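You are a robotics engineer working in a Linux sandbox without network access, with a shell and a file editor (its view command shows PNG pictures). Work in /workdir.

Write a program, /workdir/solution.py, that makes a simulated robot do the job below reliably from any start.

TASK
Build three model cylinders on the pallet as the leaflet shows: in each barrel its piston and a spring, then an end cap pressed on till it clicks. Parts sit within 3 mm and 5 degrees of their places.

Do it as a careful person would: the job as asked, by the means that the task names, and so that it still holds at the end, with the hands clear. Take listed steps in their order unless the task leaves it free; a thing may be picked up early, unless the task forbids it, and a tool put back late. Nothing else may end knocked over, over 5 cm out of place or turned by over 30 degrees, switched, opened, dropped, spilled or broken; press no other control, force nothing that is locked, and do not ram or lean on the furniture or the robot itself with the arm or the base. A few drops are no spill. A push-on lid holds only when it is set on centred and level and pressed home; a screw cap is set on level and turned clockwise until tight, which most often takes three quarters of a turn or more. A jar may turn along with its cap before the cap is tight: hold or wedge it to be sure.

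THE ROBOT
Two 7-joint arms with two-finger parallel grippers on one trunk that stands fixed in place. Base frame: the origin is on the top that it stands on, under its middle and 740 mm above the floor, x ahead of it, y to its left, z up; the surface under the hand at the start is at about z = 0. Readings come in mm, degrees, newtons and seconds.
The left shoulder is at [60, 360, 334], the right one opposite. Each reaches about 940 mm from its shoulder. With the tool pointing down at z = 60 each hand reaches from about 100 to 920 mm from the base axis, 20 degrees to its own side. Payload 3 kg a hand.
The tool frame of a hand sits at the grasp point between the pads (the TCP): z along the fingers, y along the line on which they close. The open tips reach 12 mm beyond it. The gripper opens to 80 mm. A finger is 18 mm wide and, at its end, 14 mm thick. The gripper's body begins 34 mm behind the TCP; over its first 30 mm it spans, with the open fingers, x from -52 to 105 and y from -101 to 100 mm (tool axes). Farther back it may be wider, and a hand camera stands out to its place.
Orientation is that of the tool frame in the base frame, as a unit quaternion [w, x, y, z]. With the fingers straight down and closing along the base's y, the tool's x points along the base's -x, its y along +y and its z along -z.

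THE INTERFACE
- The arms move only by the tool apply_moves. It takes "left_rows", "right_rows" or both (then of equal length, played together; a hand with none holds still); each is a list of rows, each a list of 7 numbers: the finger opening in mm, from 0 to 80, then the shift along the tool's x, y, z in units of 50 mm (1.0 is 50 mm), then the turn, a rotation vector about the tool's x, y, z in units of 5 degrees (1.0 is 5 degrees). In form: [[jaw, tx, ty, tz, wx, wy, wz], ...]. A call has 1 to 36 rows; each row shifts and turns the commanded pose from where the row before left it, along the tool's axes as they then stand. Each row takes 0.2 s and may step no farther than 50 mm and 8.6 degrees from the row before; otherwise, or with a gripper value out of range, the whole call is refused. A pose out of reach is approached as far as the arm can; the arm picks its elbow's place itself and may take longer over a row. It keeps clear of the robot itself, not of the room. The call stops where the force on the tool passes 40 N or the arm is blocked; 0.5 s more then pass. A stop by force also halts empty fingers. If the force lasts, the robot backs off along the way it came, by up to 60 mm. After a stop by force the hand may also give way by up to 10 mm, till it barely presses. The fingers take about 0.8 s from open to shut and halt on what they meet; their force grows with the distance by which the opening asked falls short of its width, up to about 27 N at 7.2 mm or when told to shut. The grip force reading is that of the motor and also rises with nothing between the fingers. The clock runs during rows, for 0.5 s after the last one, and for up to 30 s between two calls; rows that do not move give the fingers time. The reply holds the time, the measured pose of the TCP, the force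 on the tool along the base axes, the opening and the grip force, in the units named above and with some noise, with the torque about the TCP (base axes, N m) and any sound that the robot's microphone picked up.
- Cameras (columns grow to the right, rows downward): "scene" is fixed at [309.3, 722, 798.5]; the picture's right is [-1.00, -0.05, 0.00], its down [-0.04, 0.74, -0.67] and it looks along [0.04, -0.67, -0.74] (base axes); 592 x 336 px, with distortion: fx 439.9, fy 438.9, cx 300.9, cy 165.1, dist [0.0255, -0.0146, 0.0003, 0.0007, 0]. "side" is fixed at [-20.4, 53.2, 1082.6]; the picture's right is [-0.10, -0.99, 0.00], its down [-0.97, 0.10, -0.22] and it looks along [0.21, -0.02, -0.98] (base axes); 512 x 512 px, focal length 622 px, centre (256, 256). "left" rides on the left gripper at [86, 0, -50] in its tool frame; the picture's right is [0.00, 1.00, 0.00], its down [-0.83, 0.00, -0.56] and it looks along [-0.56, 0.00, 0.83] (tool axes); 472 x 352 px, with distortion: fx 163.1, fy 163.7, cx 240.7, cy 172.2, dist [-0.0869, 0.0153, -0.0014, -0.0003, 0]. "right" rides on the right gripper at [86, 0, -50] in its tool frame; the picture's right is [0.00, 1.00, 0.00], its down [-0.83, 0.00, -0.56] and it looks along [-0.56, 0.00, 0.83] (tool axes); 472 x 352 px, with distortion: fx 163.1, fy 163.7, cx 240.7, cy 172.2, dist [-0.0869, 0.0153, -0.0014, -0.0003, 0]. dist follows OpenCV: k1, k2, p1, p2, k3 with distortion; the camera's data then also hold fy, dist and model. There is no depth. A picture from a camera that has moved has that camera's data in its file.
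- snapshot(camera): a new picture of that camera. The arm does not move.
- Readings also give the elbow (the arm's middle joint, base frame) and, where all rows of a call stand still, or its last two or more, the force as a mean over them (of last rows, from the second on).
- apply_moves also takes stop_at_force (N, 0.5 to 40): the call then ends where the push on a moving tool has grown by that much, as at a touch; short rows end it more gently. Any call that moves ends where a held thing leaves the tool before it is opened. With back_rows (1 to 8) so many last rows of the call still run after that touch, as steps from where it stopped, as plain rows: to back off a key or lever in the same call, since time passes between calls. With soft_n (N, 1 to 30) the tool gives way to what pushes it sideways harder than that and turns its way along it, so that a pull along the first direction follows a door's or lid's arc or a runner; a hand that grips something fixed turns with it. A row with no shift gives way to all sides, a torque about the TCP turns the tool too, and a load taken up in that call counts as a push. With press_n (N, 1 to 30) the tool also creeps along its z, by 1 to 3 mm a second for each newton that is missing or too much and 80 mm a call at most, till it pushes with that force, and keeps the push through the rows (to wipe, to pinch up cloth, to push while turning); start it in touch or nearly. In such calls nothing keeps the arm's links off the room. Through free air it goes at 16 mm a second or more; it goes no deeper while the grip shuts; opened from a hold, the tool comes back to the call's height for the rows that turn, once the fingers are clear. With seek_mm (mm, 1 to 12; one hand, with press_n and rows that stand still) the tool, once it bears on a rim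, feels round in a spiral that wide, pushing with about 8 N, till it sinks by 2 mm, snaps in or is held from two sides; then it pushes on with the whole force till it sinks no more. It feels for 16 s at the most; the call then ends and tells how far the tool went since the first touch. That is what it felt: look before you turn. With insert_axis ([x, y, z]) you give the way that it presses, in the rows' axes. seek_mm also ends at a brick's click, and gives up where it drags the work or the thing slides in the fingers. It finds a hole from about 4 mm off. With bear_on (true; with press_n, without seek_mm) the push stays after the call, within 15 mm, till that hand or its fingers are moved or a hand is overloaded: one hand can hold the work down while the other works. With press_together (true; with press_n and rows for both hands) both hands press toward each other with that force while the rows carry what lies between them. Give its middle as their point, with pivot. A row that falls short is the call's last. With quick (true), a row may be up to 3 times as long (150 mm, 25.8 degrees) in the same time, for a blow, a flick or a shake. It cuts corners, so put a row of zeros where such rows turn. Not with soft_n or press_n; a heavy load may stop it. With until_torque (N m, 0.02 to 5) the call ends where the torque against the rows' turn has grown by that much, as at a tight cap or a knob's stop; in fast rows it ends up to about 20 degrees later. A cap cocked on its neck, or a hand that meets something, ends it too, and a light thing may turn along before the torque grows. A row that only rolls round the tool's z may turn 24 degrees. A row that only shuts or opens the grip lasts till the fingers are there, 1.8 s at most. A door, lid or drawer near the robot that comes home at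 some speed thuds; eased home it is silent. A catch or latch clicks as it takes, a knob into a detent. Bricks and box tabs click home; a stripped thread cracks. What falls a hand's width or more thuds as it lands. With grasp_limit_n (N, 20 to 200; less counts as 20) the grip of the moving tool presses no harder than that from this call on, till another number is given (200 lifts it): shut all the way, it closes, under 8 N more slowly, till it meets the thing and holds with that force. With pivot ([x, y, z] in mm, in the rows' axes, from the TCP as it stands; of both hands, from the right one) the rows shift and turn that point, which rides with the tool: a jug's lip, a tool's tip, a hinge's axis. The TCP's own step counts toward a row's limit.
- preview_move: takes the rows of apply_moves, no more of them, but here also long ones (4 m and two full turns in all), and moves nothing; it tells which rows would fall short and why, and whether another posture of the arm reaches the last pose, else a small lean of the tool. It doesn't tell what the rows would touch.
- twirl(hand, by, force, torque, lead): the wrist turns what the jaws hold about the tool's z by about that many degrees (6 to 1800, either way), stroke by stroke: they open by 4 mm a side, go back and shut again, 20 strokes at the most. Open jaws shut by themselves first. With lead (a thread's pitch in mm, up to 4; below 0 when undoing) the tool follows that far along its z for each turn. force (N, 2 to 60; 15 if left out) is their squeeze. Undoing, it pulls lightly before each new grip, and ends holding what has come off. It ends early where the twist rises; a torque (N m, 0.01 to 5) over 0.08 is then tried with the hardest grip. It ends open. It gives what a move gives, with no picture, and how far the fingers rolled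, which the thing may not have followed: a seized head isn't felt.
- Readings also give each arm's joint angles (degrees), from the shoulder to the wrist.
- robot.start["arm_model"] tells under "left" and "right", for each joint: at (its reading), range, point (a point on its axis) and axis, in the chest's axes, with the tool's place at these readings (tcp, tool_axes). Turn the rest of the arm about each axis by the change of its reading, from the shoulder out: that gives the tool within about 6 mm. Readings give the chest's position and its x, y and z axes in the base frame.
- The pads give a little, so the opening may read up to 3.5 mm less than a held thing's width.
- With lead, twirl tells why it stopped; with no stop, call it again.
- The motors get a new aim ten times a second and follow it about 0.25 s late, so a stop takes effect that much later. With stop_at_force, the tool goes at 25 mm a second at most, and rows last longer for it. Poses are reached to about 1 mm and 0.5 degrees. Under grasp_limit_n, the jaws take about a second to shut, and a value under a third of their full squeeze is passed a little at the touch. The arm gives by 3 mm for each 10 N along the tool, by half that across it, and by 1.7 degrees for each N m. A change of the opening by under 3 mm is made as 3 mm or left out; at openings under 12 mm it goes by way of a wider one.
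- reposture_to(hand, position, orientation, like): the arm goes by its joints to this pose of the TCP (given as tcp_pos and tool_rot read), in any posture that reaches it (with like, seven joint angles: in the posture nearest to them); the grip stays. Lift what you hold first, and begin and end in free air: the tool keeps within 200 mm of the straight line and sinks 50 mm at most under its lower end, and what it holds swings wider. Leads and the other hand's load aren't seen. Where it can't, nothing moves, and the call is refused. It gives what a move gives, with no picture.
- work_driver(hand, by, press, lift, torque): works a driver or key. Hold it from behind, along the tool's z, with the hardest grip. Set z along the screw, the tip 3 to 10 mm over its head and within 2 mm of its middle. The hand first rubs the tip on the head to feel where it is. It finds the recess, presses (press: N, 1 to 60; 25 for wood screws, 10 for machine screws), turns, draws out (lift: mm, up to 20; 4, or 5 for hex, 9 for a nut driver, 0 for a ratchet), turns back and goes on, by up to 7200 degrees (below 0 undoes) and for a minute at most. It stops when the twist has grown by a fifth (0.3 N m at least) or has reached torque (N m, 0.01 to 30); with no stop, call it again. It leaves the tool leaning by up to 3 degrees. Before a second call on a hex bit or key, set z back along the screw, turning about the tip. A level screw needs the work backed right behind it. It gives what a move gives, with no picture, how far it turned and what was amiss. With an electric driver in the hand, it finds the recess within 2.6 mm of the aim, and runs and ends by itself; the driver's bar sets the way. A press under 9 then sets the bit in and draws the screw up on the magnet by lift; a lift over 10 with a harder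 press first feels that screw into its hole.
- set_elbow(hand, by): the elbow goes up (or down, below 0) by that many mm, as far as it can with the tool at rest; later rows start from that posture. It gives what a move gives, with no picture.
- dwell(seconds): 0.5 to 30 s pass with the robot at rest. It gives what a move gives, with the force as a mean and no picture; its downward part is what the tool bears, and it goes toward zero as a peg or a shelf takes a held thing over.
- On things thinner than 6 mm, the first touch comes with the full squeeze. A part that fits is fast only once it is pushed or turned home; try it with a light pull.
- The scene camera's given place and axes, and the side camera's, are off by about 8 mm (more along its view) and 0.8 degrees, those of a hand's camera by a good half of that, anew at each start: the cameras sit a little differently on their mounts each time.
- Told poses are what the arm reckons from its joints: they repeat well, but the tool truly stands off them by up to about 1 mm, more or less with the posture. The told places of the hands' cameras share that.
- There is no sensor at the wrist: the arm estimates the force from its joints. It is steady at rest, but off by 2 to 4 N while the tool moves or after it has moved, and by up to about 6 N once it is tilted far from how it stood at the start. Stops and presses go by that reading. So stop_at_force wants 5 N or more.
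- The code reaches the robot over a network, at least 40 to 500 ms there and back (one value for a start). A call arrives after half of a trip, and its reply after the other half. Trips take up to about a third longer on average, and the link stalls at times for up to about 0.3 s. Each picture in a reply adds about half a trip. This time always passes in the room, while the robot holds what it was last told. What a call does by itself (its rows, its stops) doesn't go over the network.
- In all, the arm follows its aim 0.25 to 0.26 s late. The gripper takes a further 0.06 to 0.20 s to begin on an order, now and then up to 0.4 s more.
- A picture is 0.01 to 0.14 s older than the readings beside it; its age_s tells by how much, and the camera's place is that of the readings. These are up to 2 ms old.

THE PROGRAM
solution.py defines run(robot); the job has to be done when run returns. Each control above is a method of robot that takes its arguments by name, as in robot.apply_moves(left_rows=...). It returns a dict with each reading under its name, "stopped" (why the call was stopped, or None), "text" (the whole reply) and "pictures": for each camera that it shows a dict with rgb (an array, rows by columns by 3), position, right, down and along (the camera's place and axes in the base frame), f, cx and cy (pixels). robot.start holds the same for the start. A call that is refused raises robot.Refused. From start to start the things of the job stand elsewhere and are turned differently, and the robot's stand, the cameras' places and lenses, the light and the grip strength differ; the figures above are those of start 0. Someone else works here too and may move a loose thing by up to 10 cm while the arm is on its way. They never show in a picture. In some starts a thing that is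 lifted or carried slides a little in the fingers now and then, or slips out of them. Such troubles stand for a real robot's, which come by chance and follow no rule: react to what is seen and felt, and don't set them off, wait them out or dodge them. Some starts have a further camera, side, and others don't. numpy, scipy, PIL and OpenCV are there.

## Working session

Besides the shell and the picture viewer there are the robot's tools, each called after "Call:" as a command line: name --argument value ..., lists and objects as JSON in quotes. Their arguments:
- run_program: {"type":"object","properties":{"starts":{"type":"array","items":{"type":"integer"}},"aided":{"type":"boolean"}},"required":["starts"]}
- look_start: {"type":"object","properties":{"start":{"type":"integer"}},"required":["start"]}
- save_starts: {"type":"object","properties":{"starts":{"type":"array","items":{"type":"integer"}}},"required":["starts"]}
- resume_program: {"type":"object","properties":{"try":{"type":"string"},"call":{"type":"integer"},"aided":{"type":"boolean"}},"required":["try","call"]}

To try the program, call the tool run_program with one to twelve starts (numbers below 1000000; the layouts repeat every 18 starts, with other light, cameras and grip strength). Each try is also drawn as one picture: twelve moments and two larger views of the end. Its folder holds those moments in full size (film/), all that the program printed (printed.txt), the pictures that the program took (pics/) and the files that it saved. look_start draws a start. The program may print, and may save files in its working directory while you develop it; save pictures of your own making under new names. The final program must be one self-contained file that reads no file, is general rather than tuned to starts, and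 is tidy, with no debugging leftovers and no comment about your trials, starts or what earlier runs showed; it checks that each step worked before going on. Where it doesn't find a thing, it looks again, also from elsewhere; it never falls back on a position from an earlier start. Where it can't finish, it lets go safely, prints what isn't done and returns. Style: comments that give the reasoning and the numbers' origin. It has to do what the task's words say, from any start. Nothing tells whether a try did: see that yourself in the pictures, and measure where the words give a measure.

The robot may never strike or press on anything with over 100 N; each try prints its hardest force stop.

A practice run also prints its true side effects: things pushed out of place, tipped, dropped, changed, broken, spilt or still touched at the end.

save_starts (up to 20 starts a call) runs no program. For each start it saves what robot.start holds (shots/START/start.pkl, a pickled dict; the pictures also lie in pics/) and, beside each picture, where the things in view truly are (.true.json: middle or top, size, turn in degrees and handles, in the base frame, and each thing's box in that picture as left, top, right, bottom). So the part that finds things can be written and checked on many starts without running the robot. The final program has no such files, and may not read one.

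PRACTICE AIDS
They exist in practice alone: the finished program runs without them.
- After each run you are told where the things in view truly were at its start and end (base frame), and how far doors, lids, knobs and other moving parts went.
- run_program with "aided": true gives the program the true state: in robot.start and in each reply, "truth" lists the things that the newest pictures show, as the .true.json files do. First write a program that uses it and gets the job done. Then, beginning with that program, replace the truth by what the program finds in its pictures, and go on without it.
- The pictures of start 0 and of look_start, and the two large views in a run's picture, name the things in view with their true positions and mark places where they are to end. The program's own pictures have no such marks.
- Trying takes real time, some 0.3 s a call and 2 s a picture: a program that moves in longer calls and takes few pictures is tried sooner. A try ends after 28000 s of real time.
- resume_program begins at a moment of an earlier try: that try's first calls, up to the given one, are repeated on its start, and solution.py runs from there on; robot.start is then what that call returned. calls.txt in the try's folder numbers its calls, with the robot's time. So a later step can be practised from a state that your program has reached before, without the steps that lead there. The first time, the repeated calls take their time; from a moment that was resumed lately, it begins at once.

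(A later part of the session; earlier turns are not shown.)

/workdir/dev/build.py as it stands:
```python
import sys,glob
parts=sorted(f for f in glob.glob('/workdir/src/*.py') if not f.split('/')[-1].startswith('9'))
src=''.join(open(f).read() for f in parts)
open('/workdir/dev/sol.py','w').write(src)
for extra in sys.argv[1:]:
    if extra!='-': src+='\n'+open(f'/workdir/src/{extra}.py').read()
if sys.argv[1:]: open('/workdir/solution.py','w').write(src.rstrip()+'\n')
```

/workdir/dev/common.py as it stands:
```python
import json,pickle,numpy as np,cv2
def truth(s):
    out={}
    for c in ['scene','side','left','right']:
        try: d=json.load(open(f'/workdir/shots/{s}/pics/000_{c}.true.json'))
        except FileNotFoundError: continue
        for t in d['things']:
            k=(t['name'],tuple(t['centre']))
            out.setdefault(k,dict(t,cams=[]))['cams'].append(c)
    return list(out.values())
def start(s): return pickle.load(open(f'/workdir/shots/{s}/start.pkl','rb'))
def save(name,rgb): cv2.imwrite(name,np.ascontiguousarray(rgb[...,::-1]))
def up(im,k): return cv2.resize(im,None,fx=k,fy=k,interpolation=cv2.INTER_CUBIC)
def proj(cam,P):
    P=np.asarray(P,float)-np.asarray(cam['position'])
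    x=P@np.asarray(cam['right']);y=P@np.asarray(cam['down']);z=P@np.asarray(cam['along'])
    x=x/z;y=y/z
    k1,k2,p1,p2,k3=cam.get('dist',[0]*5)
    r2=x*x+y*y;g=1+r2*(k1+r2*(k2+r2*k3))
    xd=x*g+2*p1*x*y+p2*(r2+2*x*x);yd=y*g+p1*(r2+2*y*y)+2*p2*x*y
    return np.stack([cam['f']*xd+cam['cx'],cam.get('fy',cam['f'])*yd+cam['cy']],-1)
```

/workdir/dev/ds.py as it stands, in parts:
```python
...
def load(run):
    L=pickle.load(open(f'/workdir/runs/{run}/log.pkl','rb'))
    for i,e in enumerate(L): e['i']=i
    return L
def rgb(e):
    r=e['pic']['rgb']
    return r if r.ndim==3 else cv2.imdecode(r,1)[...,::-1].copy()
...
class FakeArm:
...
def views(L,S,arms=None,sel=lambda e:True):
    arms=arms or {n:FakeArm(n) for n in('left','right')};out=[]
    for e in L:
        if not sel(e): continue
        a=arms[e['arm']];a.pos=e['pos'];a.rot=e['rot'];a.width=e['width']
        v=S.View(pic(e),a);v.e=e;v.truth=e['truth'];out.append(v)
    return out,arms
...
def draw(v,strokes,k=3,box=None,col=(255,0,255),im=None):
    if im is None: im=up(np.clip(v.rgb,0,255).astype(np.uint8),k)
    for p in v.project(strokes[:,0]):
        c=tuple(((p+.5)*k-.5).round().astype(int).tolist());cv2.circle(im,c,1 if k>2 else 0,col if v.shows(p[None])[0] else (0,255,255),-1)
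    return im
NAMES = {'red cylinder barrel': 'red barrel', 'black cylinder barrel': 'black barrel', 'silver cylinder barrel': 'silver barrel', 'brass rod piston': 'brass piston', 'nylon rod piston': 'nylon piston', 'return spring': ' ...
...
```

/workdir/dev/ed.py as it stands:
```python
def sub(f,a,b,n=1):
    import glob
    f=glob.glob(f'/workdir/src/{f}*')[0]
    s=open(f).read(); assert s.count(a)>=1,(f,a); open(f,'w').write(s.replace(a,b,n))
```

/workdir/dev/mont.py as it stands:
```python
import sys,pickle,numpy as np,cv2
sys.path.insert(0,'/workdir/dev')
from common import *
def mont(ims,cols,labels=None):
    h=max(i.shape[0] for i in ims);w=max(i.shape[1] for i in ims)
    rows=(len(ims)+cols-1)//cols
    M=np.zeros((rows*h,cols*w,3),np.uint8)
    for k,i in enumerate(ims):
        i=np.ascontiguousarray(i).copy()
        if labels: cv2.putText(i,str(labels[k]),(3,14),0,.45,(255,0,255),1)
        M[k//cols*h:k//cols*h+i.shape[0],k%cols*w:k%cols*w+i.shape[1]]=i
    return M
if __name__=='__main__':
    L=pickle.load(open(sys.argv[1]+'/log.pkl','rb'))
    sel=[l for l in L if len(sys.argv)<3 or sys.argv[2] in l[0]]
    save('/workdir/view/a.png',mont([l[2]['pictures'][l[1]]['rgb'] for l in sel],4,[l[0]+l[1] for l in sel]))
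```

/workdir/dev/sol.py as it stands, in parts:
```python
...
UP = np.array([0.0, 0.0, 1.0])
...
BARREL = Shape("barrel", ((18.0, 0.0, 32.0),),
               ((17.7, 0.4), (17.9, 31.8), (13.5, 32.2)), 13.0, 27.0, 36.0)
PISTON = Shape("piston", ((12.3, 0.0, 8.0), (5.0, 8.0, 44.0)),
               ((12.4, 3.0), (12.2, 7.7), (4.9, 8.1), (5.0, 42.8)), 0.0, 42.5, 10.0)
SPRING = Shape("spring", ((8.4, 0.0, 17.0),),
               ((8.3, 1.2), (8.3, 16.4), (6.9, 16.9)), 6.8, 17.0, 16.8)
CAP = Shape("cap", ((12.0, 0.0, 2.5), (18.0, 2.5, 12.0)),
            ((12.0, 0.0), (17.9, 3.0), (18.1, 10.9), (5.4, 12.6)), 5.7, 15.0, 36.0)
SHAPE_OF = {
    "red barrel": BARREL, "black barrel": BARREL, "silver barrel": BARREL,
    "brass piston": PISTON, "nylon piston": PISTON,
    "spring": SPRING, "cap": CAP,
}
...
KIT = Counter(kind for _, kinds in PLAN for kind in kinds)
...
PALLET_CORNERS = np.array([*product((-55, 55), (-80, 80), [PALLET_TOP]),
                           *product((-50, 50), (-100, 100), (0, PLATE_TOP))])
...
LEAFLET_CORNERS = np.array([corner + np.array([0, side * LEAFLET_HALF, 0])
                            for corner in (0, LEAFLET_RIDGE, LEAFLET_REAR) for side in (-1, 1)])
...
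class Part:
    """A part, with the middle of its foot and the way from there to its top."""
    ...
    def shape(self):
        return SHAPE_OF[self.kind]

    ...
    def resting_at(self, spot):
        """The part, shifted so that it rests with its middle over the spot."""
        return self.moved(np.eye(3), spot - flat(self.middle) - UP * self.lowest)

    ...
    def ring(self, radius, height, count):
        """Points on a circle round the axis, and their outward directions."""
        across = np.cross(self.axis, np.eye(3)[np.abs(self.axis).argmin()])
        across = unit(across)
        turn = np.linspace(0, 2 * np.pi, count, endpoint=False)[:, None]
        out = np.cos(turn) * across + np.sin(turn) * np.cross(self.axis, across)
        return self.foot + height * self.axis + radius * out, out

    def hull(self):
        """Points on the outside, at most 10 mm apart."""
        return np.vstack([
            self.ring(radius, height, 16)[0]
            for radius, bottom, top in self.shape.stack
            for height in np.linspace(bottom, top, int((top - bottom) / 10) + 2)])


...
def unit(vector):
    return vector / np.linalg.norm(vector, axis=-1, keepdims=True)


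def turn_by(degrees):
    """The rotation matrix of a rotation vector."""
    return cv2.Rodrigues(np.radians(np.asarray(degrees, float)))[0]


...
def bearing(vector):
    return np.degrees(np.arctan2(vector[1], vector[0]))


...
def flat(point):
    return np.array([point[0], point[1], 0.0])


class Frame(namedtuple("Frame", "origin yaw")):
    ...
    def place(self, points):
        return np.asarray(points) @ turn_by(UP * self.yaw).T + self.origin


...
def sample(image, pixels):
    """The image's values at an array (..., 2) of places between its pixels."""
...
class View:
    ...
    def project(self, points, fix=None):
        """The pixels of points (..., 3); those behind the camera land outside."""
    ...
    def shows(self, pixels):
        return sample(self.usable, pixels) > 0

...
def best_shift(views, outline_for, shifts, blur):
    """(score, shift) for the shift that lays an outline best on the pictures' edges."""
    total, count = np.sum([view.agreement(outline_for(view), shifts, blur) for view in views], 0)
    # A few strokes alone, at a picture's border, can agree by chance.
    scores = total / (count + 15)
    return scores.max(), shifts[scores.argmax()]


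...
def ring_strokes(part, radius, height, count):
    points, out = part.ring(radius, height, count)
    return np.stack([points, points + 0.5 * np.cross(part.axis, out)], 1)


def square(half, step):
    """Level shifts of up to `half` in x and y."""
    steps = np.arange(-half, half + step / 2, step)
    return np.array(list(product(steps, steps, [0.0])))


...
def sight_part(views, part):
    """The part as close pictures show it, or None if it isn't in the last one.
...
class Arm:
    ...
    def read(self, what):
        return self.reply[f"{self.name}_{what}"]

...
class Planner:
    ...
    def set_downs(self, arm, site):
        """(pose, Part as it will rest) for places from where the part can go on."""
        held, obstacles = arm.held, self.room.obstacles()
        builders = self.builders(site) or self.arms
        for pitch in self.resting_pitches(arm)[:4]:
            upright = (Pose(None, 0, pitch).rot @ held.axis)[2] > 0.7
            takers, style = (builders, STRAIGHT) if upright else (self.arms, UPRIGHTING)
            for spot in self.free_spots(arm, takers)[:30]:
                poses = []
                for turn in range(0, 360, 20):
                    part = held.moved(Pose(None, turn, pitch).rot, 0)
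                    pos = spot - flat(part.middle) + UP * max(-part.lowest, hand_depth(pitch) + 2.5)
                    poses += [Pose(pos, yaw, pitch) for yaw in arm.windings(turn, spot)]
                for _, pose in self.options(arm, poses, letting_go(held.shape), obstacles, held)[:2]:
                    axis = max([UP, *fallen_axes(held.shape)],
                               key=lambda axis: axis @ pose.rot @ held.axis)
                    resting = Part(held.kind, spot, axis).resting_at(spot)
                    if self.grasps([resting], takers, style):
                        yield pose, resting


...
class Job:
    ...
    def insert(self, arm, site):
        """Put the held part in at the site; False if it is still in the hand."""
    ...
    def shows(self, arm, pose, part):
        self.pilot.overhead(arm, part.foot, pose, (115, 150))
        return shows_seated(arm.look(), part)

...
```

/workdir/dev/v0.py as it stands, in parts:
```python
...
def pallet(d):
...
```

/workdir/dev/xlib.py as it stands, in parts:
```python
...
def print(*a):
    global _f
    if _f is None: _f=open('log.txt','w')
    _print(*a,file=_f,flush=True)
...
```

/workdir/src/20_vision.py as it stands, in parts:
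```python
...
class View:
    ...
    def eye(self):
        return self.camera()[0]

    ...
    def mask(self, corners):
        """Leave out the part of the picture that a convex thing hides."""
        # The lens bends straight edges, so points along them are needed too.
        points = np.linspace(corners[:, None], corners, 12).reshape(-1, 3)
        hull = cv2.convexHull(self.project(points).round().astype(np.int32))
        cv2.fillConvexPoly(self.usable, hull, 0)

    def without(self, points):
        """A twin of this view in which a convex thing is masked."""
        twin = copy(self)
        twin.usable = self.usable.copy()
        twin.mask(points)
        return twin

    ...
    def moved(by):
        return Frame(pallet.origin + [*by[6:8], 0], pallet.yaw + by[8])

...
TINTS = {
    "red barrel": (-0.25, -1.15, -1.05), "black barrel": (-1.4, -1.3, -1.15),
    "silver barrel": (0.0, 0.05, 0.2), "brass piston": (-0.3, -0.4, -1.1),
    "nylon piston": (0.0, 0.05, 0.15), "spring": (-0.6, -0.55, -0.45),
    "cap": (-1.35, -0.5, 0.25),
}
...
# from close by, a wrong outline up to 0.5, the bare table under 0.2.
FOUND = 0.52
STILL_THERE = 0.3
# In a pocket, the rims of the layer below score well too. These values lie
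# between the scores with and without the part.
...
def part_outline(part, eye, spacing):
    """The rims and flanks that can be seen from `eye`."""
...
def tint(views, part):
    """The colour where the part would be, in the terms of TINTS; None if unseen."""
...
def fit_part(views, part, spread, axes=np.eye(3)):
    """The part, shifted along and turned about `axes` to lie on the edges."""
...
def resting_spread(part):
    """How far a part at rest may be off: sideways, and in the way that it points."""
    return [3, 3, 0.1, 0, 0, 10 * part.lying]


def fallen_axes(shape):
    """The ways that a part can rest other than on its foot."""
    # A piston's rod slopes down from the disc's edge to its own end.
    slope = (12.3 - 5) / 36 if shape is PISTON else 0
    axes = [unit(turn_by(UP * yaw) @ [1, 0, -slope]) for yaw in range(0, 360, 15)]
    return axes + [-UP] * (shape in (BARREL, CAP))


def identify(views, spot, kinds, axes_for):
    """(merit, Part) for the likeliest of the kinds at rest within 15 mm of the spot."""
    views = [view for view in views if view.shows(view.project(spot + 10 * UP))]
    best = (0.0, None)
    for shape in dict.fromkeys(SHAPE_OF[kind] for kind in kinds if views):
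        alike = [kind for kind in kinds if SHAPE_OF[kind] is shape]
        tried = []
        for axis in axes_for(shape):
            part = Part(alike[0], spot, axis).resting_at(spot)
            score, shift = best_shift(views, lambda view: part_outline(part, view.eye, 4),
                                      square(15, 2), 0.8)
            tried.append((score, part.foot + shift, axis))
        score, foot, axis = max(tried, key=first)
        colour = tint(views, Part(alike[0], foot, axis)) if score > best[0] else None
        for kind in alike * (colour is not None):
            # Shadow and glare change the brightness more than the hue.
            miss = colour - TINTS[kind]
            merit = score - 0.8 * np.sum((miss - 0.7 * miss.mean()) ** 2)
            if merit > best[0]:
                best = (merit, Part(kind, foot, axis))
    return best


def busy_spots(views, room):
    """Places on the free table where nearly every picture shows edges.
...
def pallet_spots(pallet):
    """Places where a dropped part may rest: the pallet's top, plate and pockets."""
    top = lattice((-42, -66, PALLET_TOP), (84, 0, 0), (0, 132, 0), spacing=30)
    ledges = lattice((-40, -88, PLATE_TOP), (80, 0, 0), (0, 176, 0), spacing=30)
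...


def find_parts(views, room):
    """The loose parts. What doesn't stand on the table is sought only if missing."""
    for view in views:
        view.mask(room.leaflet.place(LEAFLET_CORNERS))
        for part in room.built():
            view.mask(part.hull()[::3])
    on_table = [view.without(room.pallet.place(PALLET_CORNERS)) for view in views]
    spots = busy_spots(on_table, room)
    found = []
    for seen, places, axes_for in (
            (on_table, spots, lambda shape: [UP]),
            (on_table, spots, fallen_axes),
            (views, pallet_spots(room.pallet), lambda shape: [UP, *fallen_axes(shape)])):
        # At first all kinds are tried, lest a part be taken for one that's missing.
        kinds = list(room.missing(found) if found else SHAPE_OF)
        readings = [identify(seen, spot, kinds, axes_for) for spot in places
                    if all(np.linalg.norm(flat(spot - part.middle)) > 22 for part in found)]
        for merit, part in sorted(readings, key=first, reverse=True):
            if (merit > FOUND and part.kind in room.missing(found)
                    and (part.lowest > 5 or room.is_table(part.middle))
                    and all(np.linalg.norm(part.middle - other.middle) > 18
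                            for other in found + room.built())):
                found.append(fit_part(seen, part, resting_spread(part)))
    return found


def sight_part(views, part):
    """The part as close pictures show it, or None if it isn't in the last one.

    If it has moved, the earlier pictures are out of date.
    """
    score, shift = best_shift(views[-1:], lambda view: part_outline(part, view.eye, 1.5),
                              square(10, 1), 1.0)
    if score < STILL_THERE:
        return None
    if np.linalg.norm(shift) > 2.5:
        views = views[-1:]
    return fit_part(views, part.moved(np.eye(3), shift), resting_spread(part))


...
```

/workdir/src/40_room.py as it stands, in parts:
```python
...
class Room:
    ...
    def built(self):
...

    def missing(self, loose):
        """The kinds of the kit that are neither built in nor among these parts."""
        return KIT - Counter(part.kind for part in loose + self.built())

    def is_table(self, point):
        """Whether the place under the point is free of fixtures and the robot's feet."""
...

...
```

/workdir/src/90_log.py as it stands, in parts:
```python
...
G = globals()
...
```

View /workdir/runs/019_start22/film.png

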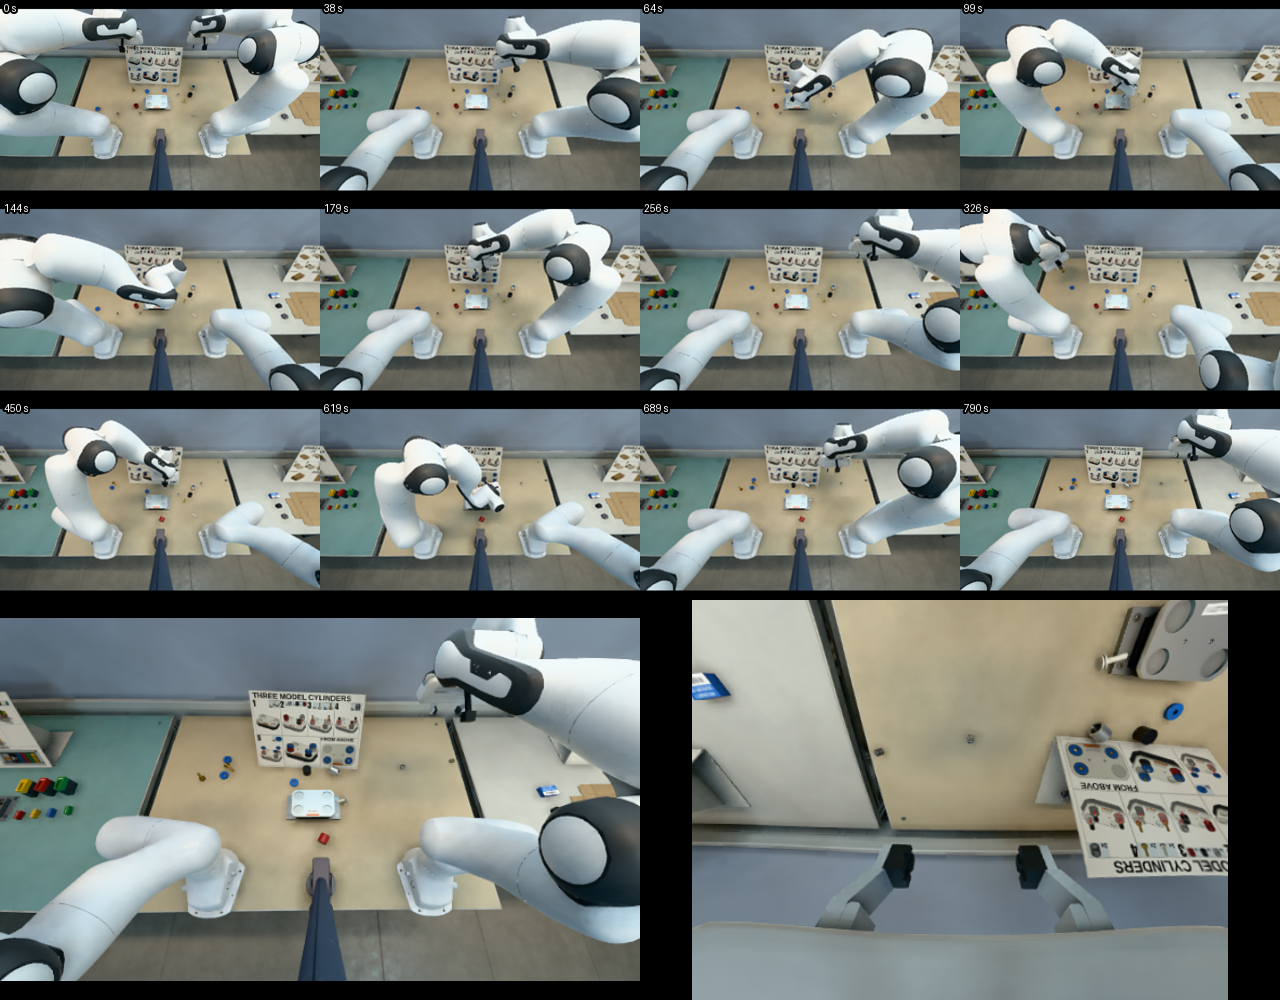

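```bash
cd /workdir && cat > dev/t_inv.py <<'EOF'
import sys;sys.path.insert(0,'/workdir/dev')
from ds import *
import sol as S
def groups(r):
    L=load(r);G={}
    for e in L:
        if e['tag'] in('round','over'): G.setdefault((e['part'][0],*e['part'][1].round().tolist()),[]).append(e)
    for k,E in G.items():
        arms={n:FakeArm(n) for n in('left','right')};arms[E[0]['arm']].lens_fix=E[0]['fix']
        t=min([t for e in E for t in e['truth'] if NAMES.get(t['name'])==k[0]],key=lambda t:np.linalg.norm(np.array(t['centre'])-k[1:]))
        yield k[0],t,views(E,S,arms)[0]
def crop(v,p,h=32,k=3):
    x,y=v.project(np.array(p,float)).round().astype(int);x=np.clip(x,0,471);y=np.clip(y,0,351)
    return up(np.pad(v.rgb.astype(np.uint8),((h,h),(h,h),(0,0)))[y:y+2*h,x:x+2*h],k)
if __name__=='__main__':
    ims=[];lab=[]
    for r in(20,21,23):
        for kind,t,V in groups(f'019_start{r}'):
            if 'piston' in kind or (kind=='spring' and t['tilt']!=90): continue
            for v in (V[0],V[-1]): ims.append(crop(v,t['centre'],36,2));lab.append(f"{r} {kind[:3]} {t['tilt']} {v.e['tag']}")
    save('/workdir/view/a.png',mont(ims,8,lab))
EOF
python3 dev/t_inv.py
```

```text
(no output)
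```

View /workdir/view/a.png

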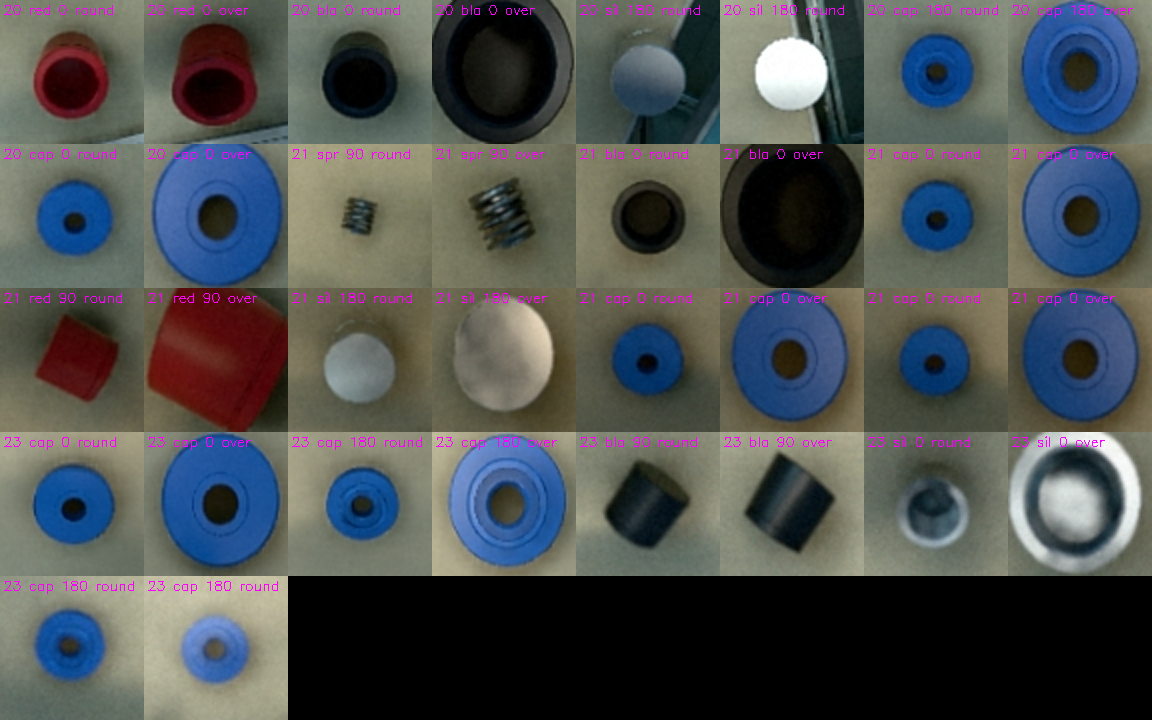

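```bash
cd /workdir && cat > dev/t_inv2.py <<'EOF'
from t_inv import *
def ring_score(v,part,radius,h):
    st=S.ring_strokes(part,radius,h,48)
    sc,_=S.best_shift([v],lambda _:st,S.square(1,0.5),0.6);return sc
R={}
def do(kind,tilt,centre,v,tag):
    p=S.Part(kind,np.zeros(3)).resting_at(S.flat(centre));q=S.sight_part([v],p)
    if q is None: R.setdefault((p.shape.name,tilt,tag,'unseen'),[]).append(0);return
    rr=(11.5,12,12.5,13,13.5)
    R.setdefault((kind if p.shape is S.BARREL else 'cap',tilt,tag),[]).append([ring_score(v,q,r,p.height) for r in rr])
for r in(20,21,23):
    for kind,t,V in groups(f'019_start{r}'):
        if S.SHAPE_OF[kind] in(S.CAP,S.BARREL) and t['tilt'] in(0,180) and t['centre'][2] in(6,16):
            for v in V: do(kind,t['tilt'],t['centre'],v,v.e['tag'])
for r in('017_start18','017_start19','017_start24','019_start20','019_start21','019_start22','019_start23'):
    L=load(r);n=0;last=None
    for e in L:
        if e['tag']=='track' and e['part'] and S.SHAPE_OF[e['part'][0]] in(S.CAP,S.BARREL):
            n=n+1 if last==e['i']-1 else 0;last=e['i']
            arms={k:FakeArm(k) for k in('left','right')};arms[e['arm']].lens_fix=e['fix']
            do(e['part'][0],0,e['part'][1],views([e],S,arms)[0][0],f'track{n}')
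for k in sorted(R,key=str):
    a=np.array(R[k]);print(k,len(a),*(('min',a.min(0),'max',a.max(0)) if a.ndim>1 else ()))
EOF
cd dev; python3 t_inv2.py
```

```text
('barrel', 0, 'track1', 'unseen') 1
('black barrel', 0, 'over') 2 min [0.33 0.45 0.68 0.96 1.01] max [0.53 0.66 0.74 1.04 1.26]
('black barrel', 0, 'round') 8 min [0.55 0.75 0.91 0.96 0.62] max [0.92 1.03 1.21 1.28 1.41]
('black barrel', 0, 'track0') 7 min [0.38 0.52 0.72 0.89 0.8 ] max [0.83 0.98 1.21 1.21 1.28]
('black barrel', 0, 'track1') 7 min [0.5  0.74 0.67 0.61 0.58] max [0.88 1.08 1.24 1.15 1.24]
('black barrel', 0, 'track2') 7 min [0.51 0.62 0.69 0.7  0.67] max [1.03 1.03 1.03 1.04 1.09]
('cap', 0, 'over') 5 min [ 0.01 -0.01 -0.01 -0.   -0.01] max [0.07 0.06 0.06 0.06 0.04]
('cap', 0, 'round') 26 min [-0.    0.01 -0.    0.01  0.03] max [0.05 0.05 0.06 0.09 0.15]
('cap', 0, 'track0') 18 min [-0.02 -0.03 -0.04 -0.03 -0.02] max [0.22 0.28 0.34 0.4  0.48]
('cap', 0, 'track1') 18 min [-0.04 -0.04 -0.04 -0.01  0.03] max [0.45 0.46 0.5  0.54 0.6 ]
('cap', 0, 'track2') 18 min [-0.01 -0.01 -0.01  0.01  0.03] max [0.75 0.79 0.83 0.86 0.89]
('cap', 0, 'track3') 1 min [0.02 0.01 0.01 0.03 0.05] max [0.02 0.01 0.01 0.03 0.05]
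('cap', 0, 'track4') 1 min [0.4  0.41 0.44 0.48 0.54] max [0.4  0.41 0.44 0.48 0.54]
('cap', 0, 'track5') 1 min [0.45 0.46 0.47 0.48 0.5 ] max [0.45 0.46 0.47 0.48 0.5 ]
('cap', 180, 'over') 2 min [0.75 0.74 0.62 0.5  0.36] max [0.89 0.89 0.77 0.61 0.43]
('cap', 180, 'round') 13 min [0.11 0.09 0.1  0.13 0.18] max [0.78 0.77 0.64 0.68 0.61]
('red barrel', 0, 'over') 1 min [0.79 1.04 1.22 1.21 0.97] max [0.79 1.04 1.22 1.21 0.97]
('red barrel', 0, 'round') 2 min [0.65 0.93 1.24 1.36 1.11] max [0.67 0.94 1.27 1.37 1.17]
('red barrel', 0, 'track0') 7 min [0.62 0.69 0.76 1.13 0.9 ] max [1.08 1.2  1.3  1.33 1.38]
('red barrel', 0, 'track1') 6 min [0.73 0.99 1.04 1.   0.78] max [1.   1.07 1.19 1.13 1.08]
('red barrel', 0, 'track2') 6 min [0.53 0.52 0.53 0.54 0.55] max [0.7  0.86 0.93 0.92 0.87]
('silver barrel', 0, 'over') 1 min [0.58 0.75 0.89 1.14 1.08] max [0.58 0.75 0.89 1.14 1.08]
('silver barrel', 0, 'round') 5 min [0.31 0.51 0.68 0.82 0.87] max [0.76 0.75 0.94 1.04 0.97]
('silver barrel', 0, 'track0') 7 min [0.44 0.52 0.73 0.76 0.7 ] max [1.4  1.41 1.33 1.32 1.14]
('silver barrel', 0, 'track1') 7 min [0.66 0.78 0.69 0.57 0.51] max [1.03 1.21 1.37 1.31 1.2 ]
('silver barrel', 0, 'track2') 7 min [0.4  0.4  0.4  0.41 0.43] max [1.39 1.37 1.37 1.3  1.24]
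('silver barrel', 180, 'over') 1 min [0.06 0.05 0.03 0.02 0.01] max [0.06 0.05 0.03 0.02 0.01]
('silver barrel', 180, 'round') 9 min [-0.1  -0.1  -0.1  -0.08 -0.04] max [0.19 0.2  0.18 0.15 0.12]
```

```bash
cd /workdir && python3 - <<'EOF'
import sys;sys.path.insert(0,'/workdir/dev')
from ed import sub
s=open('src/20_vision.py').read()
a=s.index('def find_parts(');b=s.index('def sight_part(')
s=s[:a]+'''def mask_fixed(views, room):
    for view in views:
        view.mask(room.leaflet.place(LEAFLET_CORNERS))
        for part in room.built():
            view.mask(part.hull()[::3])


def candidates(views, room):
    """Readings of the parts that `room.loose` lacks, while the caller fills it.

    First come those that stand on the table, then the less certain ones:
    fallen, or on the pallet.
    """
    def is_open(point, berth):
        return all(np.linalg.norm(point - part.middle) > berth for part in room.loose + room.built())

    def accepted(readings, least):
        for merit, part, seen in sorted(readings, key=first, reverse=True):
            if (merit > least and part.kind in room.missing() and is_open(part.middle, 18)
                    and (part.lowest > 5 or room.is_table(part.middle))):
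                yield fit_part(seen, part, resting_spread(part))

    mask_fixed(views, room)
    on_table = [view.without(room.pallet.place(PALLET_CORNERS)) for view in views]
    spots = busy_spots(on_table, room)
    # At first all kinds are tried, lest a part be taken for one that's missing.
    yield from accepted([(*identify(on_table, spot, list(SHAPE_OF), lambda _: [UP]), on_table)
                         for spot in spots], FOUND)
    places = [(spot, on_table) for spot in spots] + [(spot, views) for spot in pallet_spots(room.pallet)]
    yield from accepted([(*identify(seen, spot, list(room.missing()), resting_axes), seen)
                         for spot, seen in places if is_open(spot + 10 * UP, 24)], WORTH_A_LOOK)


def all_axes():
    """Directions all round, about 15 degrees apart."""
    heights = np.linspace(-1, 1, 180)
    turns = np.arange(180) * np.pi * (3 - np.sqrt(5))     # the golden angle
    across = np.sqrt(1 - heights ** 2)
    return np.c_[across * np.cos(turns), across * np.sin(turns), heights]


def shows_ring(views, part):
    """Whether a cap's spigot or a barrel's bore is seen in the upper end.

    That ring scores 0.7 or more from above, and a plain end under 0.3.
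    """
    top = Part(part.kind, part.middle + UP * part.height / 2)
    strokes = ring_strokes(top, 12.0 if part.shape is CAP else 13.0, 0, 48)
    return max(best_shift([view], lambda _: strokes, square(1, 0.5), 0.6)[0] for view in views) > 0.42


def recognise(views, guess):
    """(merit, Part) for what close pictures show near the guess, in any attitude."""
    def outline_for(part, spacing):
        return lambda view: part_outline(part, view.eye, spacing)

    def rated(part):
        colour = tint(views, part)
        score = best_shift(views, outline_for(part, 1.5), np.zeros((1, 3)), 0.8)[0]
        return (0.0 if colour is None else score - off_colour(colour, part.kind)), part

    # It may lean on something, or lie a step higher than was thought.
    shifts = np.vstack([square(12, 2) + UP * rise for rise in (0, 7, 14)])
    tried = []
    for axis in all_axes():
        part = Part(guess.kind, guess.foot, axis).resting_at(flat(guess.middle) + UP * guess.lowest)
        score, shift = best_shift(views, outline_for(part, 4), shifts, 2.0)
        tried.append((score, part.moved(np.eye(3), shift)))
    tried.sort(key=first, reverse=True)
    merit, part = max((rated(fit_part(views, part, [3, 3, 3, 10, 10, 10])) for _, part in tried[:8]),
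                      key=first)
    # Mostly it rests squarely on the table, which is known better than the fit.
    axis = max(resting_axes(part.shape, [bearing(part.axis)]), key=lambda axis: axis @ part.axis)
    if axis @ part.axis > 0.97:
        spot = flat(part.middle) + UP * part.lowest * (part.lowest > 6)
        part = fit_part(views, Part(part.kind, spot, axis).resting_at(spot), resting_spread(part))
    if not part.lying and part.shape is not PISTON:
        upright = part.shape is SPRING or shows_ring(views, part) == (part.shape is BARREL)
        if upright != part.standing:
            part = Part(part.kind, part.foot + part.axis * part.height, -part.axis)
    return merit, part


'''+s[b:]
open('src/20_vision.py','w').write(s)
sub('20','''def fallen_axes(shape):
    """The ways that a part can rest other than on its foot."""
    # A piston's rod slopes down from the disc's edge to its own end.
    slope = (12.3 - 5) / 36 if shape is PISTON else 0
    axes = [unit(turn_by(UP * yaw) @ [1, 0, -slope]) for yaw in range(0, 360, 15)]
    return axes + [-UP] * (shape in (BARREL, CAP))
''','''def resting_axes(shape, yaws=range(0, 360, 15)):
    """The ways that a part can rest on something level."""
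    # A piston's rod slopes down from the disc's edge to its own end.
    slope = (12.3 - 5) / 36 if shape is PISTON else 0
    lying = [unit(turn_by(UP * yaw) @ [1, 0, -slope]) for yaw in yaws]
    return [UP, *lying] + [-UP] * (shape is not PISTON)


def off_colour(colour, kind):
    """The doubt that a colour casts. Shadow and glare change brightness more than hue."""
    miss = colour - TINTS[kind]
    return 0.8 * np.sum((miss - 0.7 * miss.mean()) ** 2)
''')
sub('20','''            # Shadow and glare change the brightness more than the hue.
            miss = colour - TINTS[kind]
            merit = score - 0.8 * np.sum((miss - 0.7 * miss.mean()) ** 2)
''','''            merit = score - off_colour(colour, kind)
''')
sub('20','''FOUND = 0.52
''','''FOUND = 0.52
WORTH_A_LOOK = 0.3
''')
sub('40','''    def missing(self, loose):
        """The kinds of the kit that are neither built in nor among these parts."""
        return KIT - Counter(part.kind for part in loose + self.built())''','''    def missing(self):
        """The kinds of the kit that are neither built in nor known to be loose."""
        return KIT - Counter(part.kind for part in self.loose + self.built())''')
sub('45','''max([UP, *fallen_axes(held.shape)],
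                               key''','''max(resting_axes(held.shape), key''')
EOF
python3 dev/build.py; cat > dev/t_rec.py <<'EOF'
from t_inv import *
import time
rng=np.random.default_rng(0)
for r in sys.argv[1:]:
    for kind,t,V in groups(f'019_start{r}'):
        V=V[:4]+V[-1:] if len(V)>5 else V
        c=S.flat(t['centre']);t0=time.time()
        m,p=S.recognise(V,S.Part(kind,c).resting_at(c+S.flat(rng.uniform(-7,7,2))))
        f=c+S.turn_by(S.UP*rng.uniform(0,360))@[50,0,0]
        m2,p2=S.recognise(V,S.Part('spring',f).resting_at(f))
        print(r,kind,t['tilt'],len(V),'merit',round(m,2),'tilt',round(np.degrees(np.arccos(p.axis[2]))),'err',p.middle-t['centre'],'false',round(m2,2),round(time.time()-t0),flush=True)
EOF
cd dev; (python3 t_rec.py 20 23 > /tmp/f1 & python3 t_rec.py 21 > /tmp/f2; wait); cat /tmp/f1 /tmp/f2
```

```text
20 red barrel 0 3 merit 1.28 tilt 0 err [ 0.14 -0.84  0.  ] false 0.62 6
20 black barrel 0 5 merit 1.47 tilt 0 err [-0.01 -0.81  0.1 ] false 0.45 10
20 nylon piston 0 1 merit 1.11 tilt 0 err [ 0.06 -0.28 -0.01] false 0.75 2
20 silver barrel 180 3 merit 1.08 tilt 180 err [-0.16 -0.54 -0.02] false 0.44 5
20 brass piston 102 5 merit 0.48 tilt 101 err [0.47 1.27 0.32] false 0.29 7
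20 cap 180 5 merit 1.19 tilt 180 err [-0.69 -0.59 -0.17] false 0.07 7
20 brass piston 102 3 merit 0.4 tilt 101 err [0.65 0.66 0.29] false 0.07 4
20 spring 180 3 merit 0.88 tilt 0 err [ 0.8  -0.35 -0.51] false -0.04 4
20 spring 0 5 merit 0.95 tilt 0 err [ 1.19  0.66 -0.53] false -0.01 6
20 spring 0 5 merit 0.85 tilt 0 err [ 0.13 -0.1  -0.5 ] false -0.04 6
20 cap 0 5 merit 1.36 tilt 0 err [0.52 0.22 0.08] false 0.29 9
23 nylon piston 102 1 merit 0.73 tilt 101 err [0.37 0.17 0.27] false 0.51 2
23 spring 0 3 merit 0.93 tilt 0 err [-0.17  0.65 -0.51] false -0.01 5
23 cap 0 3 merit 1.32 tilt 0 err [-0.56  0.24 -0.02] false 0.08 4
23 cap 180 5 merit 1.41 tilt 180 err [-0.1   0.44 -0.07] false 0.1 10
23 spring 0 5 merit 0.82 tilt 0 err [ 0.6  -0.79 -0.51] false 0.19 7
23 black barrel 90 5 merit 1.01 tilt 90 err [-0.1  -0.91 -0.08] false 0.15 7
23 silver barrel 0 5 merit 1.02 tilt 0 err [-1.6  -0.52 -0.13] false 0.12 9
23 brass piston 102 3 merit 0.33 tilt 117 err [1.19 0.6  1.11] false -0.05 7
23 spring 180 3 merit 0.65 tilt 0 err [-1.6  -1.44 -0.51] false -0.06 5
23 cap 180 3 merit 1.2 tilt 0 err [-1.1  -0.98 -0.08] false 0.01 5
21 spring 90 3 merit 0.63 tilt 0 err [-1.43 -1.27  6.64] false 0.01 6
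21 black barrel 0 3 merit 1.47 tilt 0 err [-0.79 -0.54  0.08] false 0.26 7
21 nylon piston 0 2 merit 1.34 tilt 0 err [-0.58 -0.9   0.01] false 0.73 5
21 spring 180 5 merit 0.94 tilt 0 err [-0.33  0.24 -0.52] false 0.01 9
21 brass piston 102 5 merit 0.61 tilt 101 err [-0.22 -0.88  0.23] false -0.05 8
21 cap 0 5 merit 1.41 tilt 0 err [-0.31  0.12 -0.  ] false -0.01 8
21 red barrel 90 5 merit 1.03 tilt 90 err [ 0.59  1.69 -0.11] false 0.49 7
21 brass piston 102 5 merit 0.68 tilt 101 err [0.41 0.2  0.22] false 0.08 7
21 silver barrel 180 5 merit 1.21 tilt 180 err [-0.71  0.39 -0.07] false 0.51 7
21 spring 0 5 merit 0.85 tilt 0 err [-0.33  0.58 -0.5 ] false -0.06 6
21 cap 0 5 merit 1.37 tilt 0 err [-0.03 -0.74  0.  ] false 0.1 7
21 cap 0 5 merit 1.3 tilt 0 err [-0.23 -0.45 -0.02] false 0.08 7
```

```bash
cd /workdir && dev/L 019_start23 628 653 190; dev/L 019_start20 478 497 190
```

```text
[628]   preview left: row 8 (row 8: the arm would meet the other arm; short by 90.0 mm and 0.0 degrees; another posture of the arm reaches the l
[630]  l 35 [119.5 -85.3 90.8] F [1.9 -3.5 -1.9] w 60.0 q [93 22 -9 126 0 60 -7] t 763.0  
[632]   preview left: row 1 2 (row 1: the arm would meet the other arm; short by 148.0 mm and 0.0 degrees; another posture of the arm reaches t
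[633]   preview left: row 1 (row 1: the arm would meet the other arm; short by 148.0 mm and 0.0 degrees; another posture of the arm reaches the 
[634]   preview left: row 1 2 (row 1: the arm would meet the other arm; short by 148.0 mm and 0.0 degrees; another posture of the arm reaches t
[636]  l 23 [143.3 -82.0 102.8] F [4.1 -2.5 -2.0] w 60.0 q [89 21 -13 125 15 63 7] t 768.9  
[639]  l 4 [166.8 -120.2 74.8] F [1.5 -1.4 -0.5] w 60.0 q [93 19 -14 138 12 23 11] t 771.0  
[642]  l 31 [539.1 418.8 112.0] F [1.1 -1.4 -1.9] w 60.0 q [46 20 -50 139 31 31 -24] t 778.3  
[644]    set_e l 0 [538.1 418.3 112.1] F [-0.2 -1.8 0.5] w 60.0 q [39 17 -43 140 25 29 -20] t 779.5  
[646]  l 13 [533.1 387.3 96.1] F [-0.3 -1.8 -0.9] w 60.0 q [32 16 -32 141 21 25 -73] t 782.9  
[649]  l 5 [544.0 396.5 91.7] F [1.7 -2.7 -1.8] w 60.0 q [43 33 -43 121 10 58 -38] t 784.7  
[650] EVENT hindered ['attempt:1829' 'close:2003' 'overhead:1252' 'reach:1240']
[651]  l 4 [571.2 381.4 149.8] F [2.0 -1.7 -0.3] w 60.0 q [45 30 -46 115 8 67 -36] t 786.8  
[652]    set_e l 0 [571.5 381.3 149.8] F [2.0 -2.8 -1.2] w 60.0 q [24 24 -23 115 -4 67 -27] t 788.2  
[653]    repos l 0 [439.5 359.3 370.6] F [0.4 -1.8 -0.5] w 60.0 q [0 -31 0 143 0 67 0] t 790.9  
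[653] EVENT reposture
[653] STEP real 1324.03 cpu 57.32
[480]  l 29 [178.3 -245.3 112.1] F [1.6 -1.4 -1.0] w 60.2 q [55 32 24 112 -20 40 94] t 583.0  
[481] EVENT hindered ['attempt:1829' 'close:2003' 'overhead:1252' 'reach:1240']
[482]  l 2 [178.7 -244.7 149.8] F [1.9 -0.6 -1.2] w 60.2 q [51 28 29 112 -19 44 94] t 585.0  
[484]  l 25 [441.6 359.6 371.5] F [1.2 -0.8 -2.2] w 60.2 q [4 -31 -3 143 -2 68 1] t 590.7  
[486]  l 16 [537.8 661.8 127.4] F [1.7 0.0 -0.6] w 60.2 q [-14 21 -17 124 11 35 -16] t 594.6  
[489]  l 13 [544.3 629.3 106.1] F [1.3 -0.1 -1.4] w 60.2 q [-21 22 -7 126 5 32 -70] t 598.0  
[492]  l 5 [551.1 642.6 101.6] F [0.1 -0.7 -0.3] w 60.2 q [-7 35 -19 104 -6 64 -33] t 600.0  
[493] EVENT hindered ['attempt:1829' 'close:2003' 'overhead:1252' 'reach:1240']
[494]  l 3 [576.9 637.1 149.9] F [0.1 -0.9 -1.2] w 60.2 q [-7 33 -19 98 -6 71 -34] t 601.9  
[495]    repos l 0 [439.5 360.2 370.4] F [1.4 -0.7 -1.6] w 60.2 q [0 -31 0 143 0 67 0] t 605.0  
[495] EVENT reposture
[497]  l 16 [394.3 125.3 117.6] F [0.9 0.1 0.1] w 60.2 q [16 2 18 154 -2 22 12] t 608.9  
```

```bash
cd /workdir && cat > dev/t_inv3.py <<'EOF'
from t_inv import *
def feat(v,q):
    top=S.Part(q.kind,q.middle+S.UP*q.height/2)
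    rr=np.arange(8,15.1,0.5) if q.shape is S.CAP else np.arange(9,16.1,0.5)
    px=v.project(np.array([top.ring(r,0,32)[0] for r in rr]))
    ok=v.shows(px).all(0)
    pr=np.log(S.sample(v.smooth,px).mean(2)+10)[:,ok]
    d=pr-np.linspace(pr[0],pr[-1],len(rr))
    d2=pr[5:]-np.linspace(pr[5],pr[-1],len(rr)-5)
    return np.median(np.ptp(d,axis=0)),np.median(np.ptp(pr,axis=0)),np.median(np.ptp(pr[5:],axis=0)),np.median(np.ptp(d2,axis=0))
R={}
def do(kind,tilt,centre,V,tag):
    p=S.Part(kind,np.zeros(3)).resting_at(S.flat(centre));q=S.sight_part(V,p)
    if q is None: return
    for v in V: R.setdefault((p.shape.name,tilt,v.e['tag']+tag),[]).append(feat(v,q))
for r in(20,21,23):
    for kind,t,V in groups(f'019_start{r}'):
        if S.SHAPE_OF[kind] in(S.CAP,S.BARREL) and t['tilt'] in(0,180) and t['centre'][2] in(6,16): do(kind,t['tilt'],t['centre'],V,'')
for r in('017_start18','017_start19','017_start24','019_start20','019_start21','019_start22','019_start23'):
    L=load(r);n=0;last=None
    for e in L:
        if e['tag']=='track' and e['part'] and S.SHAPE_OF[e['part'][0]] in(S.CAP,S.BARREL):
            n=n+1 if last==e['i']-1 else 0;last=e['i']
            arms={k:FakeArm(k) for k in('left','right')};arms[e['arm']].lens_fix=e['fix']
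            if n==0: do(e['part'][0],0,e['part'][1],views([e],S,arms)[0],'0')
np.set_printoptions(precision=3)
for k in sorted(R,key=str):
    a=np.array(R[k]);print(k,len(a),'min',a.min(0),'max',a.max(0))
for r in(20,21,23):
    for kind,t,V in groups(f'019_start{r}'):
        if t['tilt']==102:
            c=S.flat(t['centre']);m,p=S.recognise(V,S.Part(kind,c).resting_at(c));col=S.tint(V,p);print(kind,round(m,2),col,round(S.off_colour(col,kind),2))
            save(f'/tmp/p{r}.png',np.hstack([crop(type('o',(),dict(project=v.project,rgb=draw(v,S.part_outline(p,v.eye,3),1)))(),p.middle,45,3) for v in V[::2]]))
EOF
cd dev; python3 t_inv3.py; python3 -c "
import cv2,numpy as np
I=[cv2.imread(f'/tmp/p{r}.png') for r in (20,21,23)];w=max(i.shape[1] for i in I)
cv2.imwrite('/workdir/view/a.png',np.vstack([np.pad(i,((0,0),(0,w-i.shape[1]),(0,0))) for i in I]))"
```

```text
('barrel', 0, 'over') 4 min [0.437 1.062 0.929 0.306] max [1.148 1.647 1.641 0.723]
('barrel', 0, 'round') 15 min [0.243 0.458 0.436 0.144] max [1.206 1.423 1.423 0.597]
('barrel', 0, 'track0') 21 min [0.304 0.728 0.513 0.18 ] max [1.114 1.728 1.413 0.673]
('barrel', 180, 'over') 1 min [0.051 0.131 0.076 0.027] max [0.051 0.131 0.076 0.027]
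('barrel', 180, 'round') 9 min [0.018 0.048 0.034 0.015] max [0.058 0.172 0.121 0.041]
('cap', 0, 'over') 5 min [0.067 0.102 0.025 0.015] max [0.094 0.128 0.045 0.025]
('cap', 0, 'round') 26 min [0.025 0.038 0.016 0.01 ] max [0.044 0.081 0.038 0.026]
('cap', 0, 'track0') 18 min [0.023 0.029 0.015 0.008] max [0.122 0.23  0.094 0.037]
('cap', 180, 'over') 2 min [0.193 0.212 0.156 0.134] max [0.239 0.273 0.173 0.164]
('cap', 180, 'round') 13 min [0.042 0.129 0.06  0.028] max [0.211 0.227 0.168 0.12 ]
brass piston 0.45 [-0.255 -0.319 -0.952] 0.01
brass piston 0.4 [-0.096 -0.274 -0.803] 0.02
brass piston 0.68 [-0.255 -0.363 -1.169] 0.01
brass piston 0.69 [-0.307 -0.392 -1.415] 0.06
nylon piston 0.76 [0.229 0.274 0.383] 0.01
brass piston 0.36 [-0.152 -0.203 -0.606] 0.07
```

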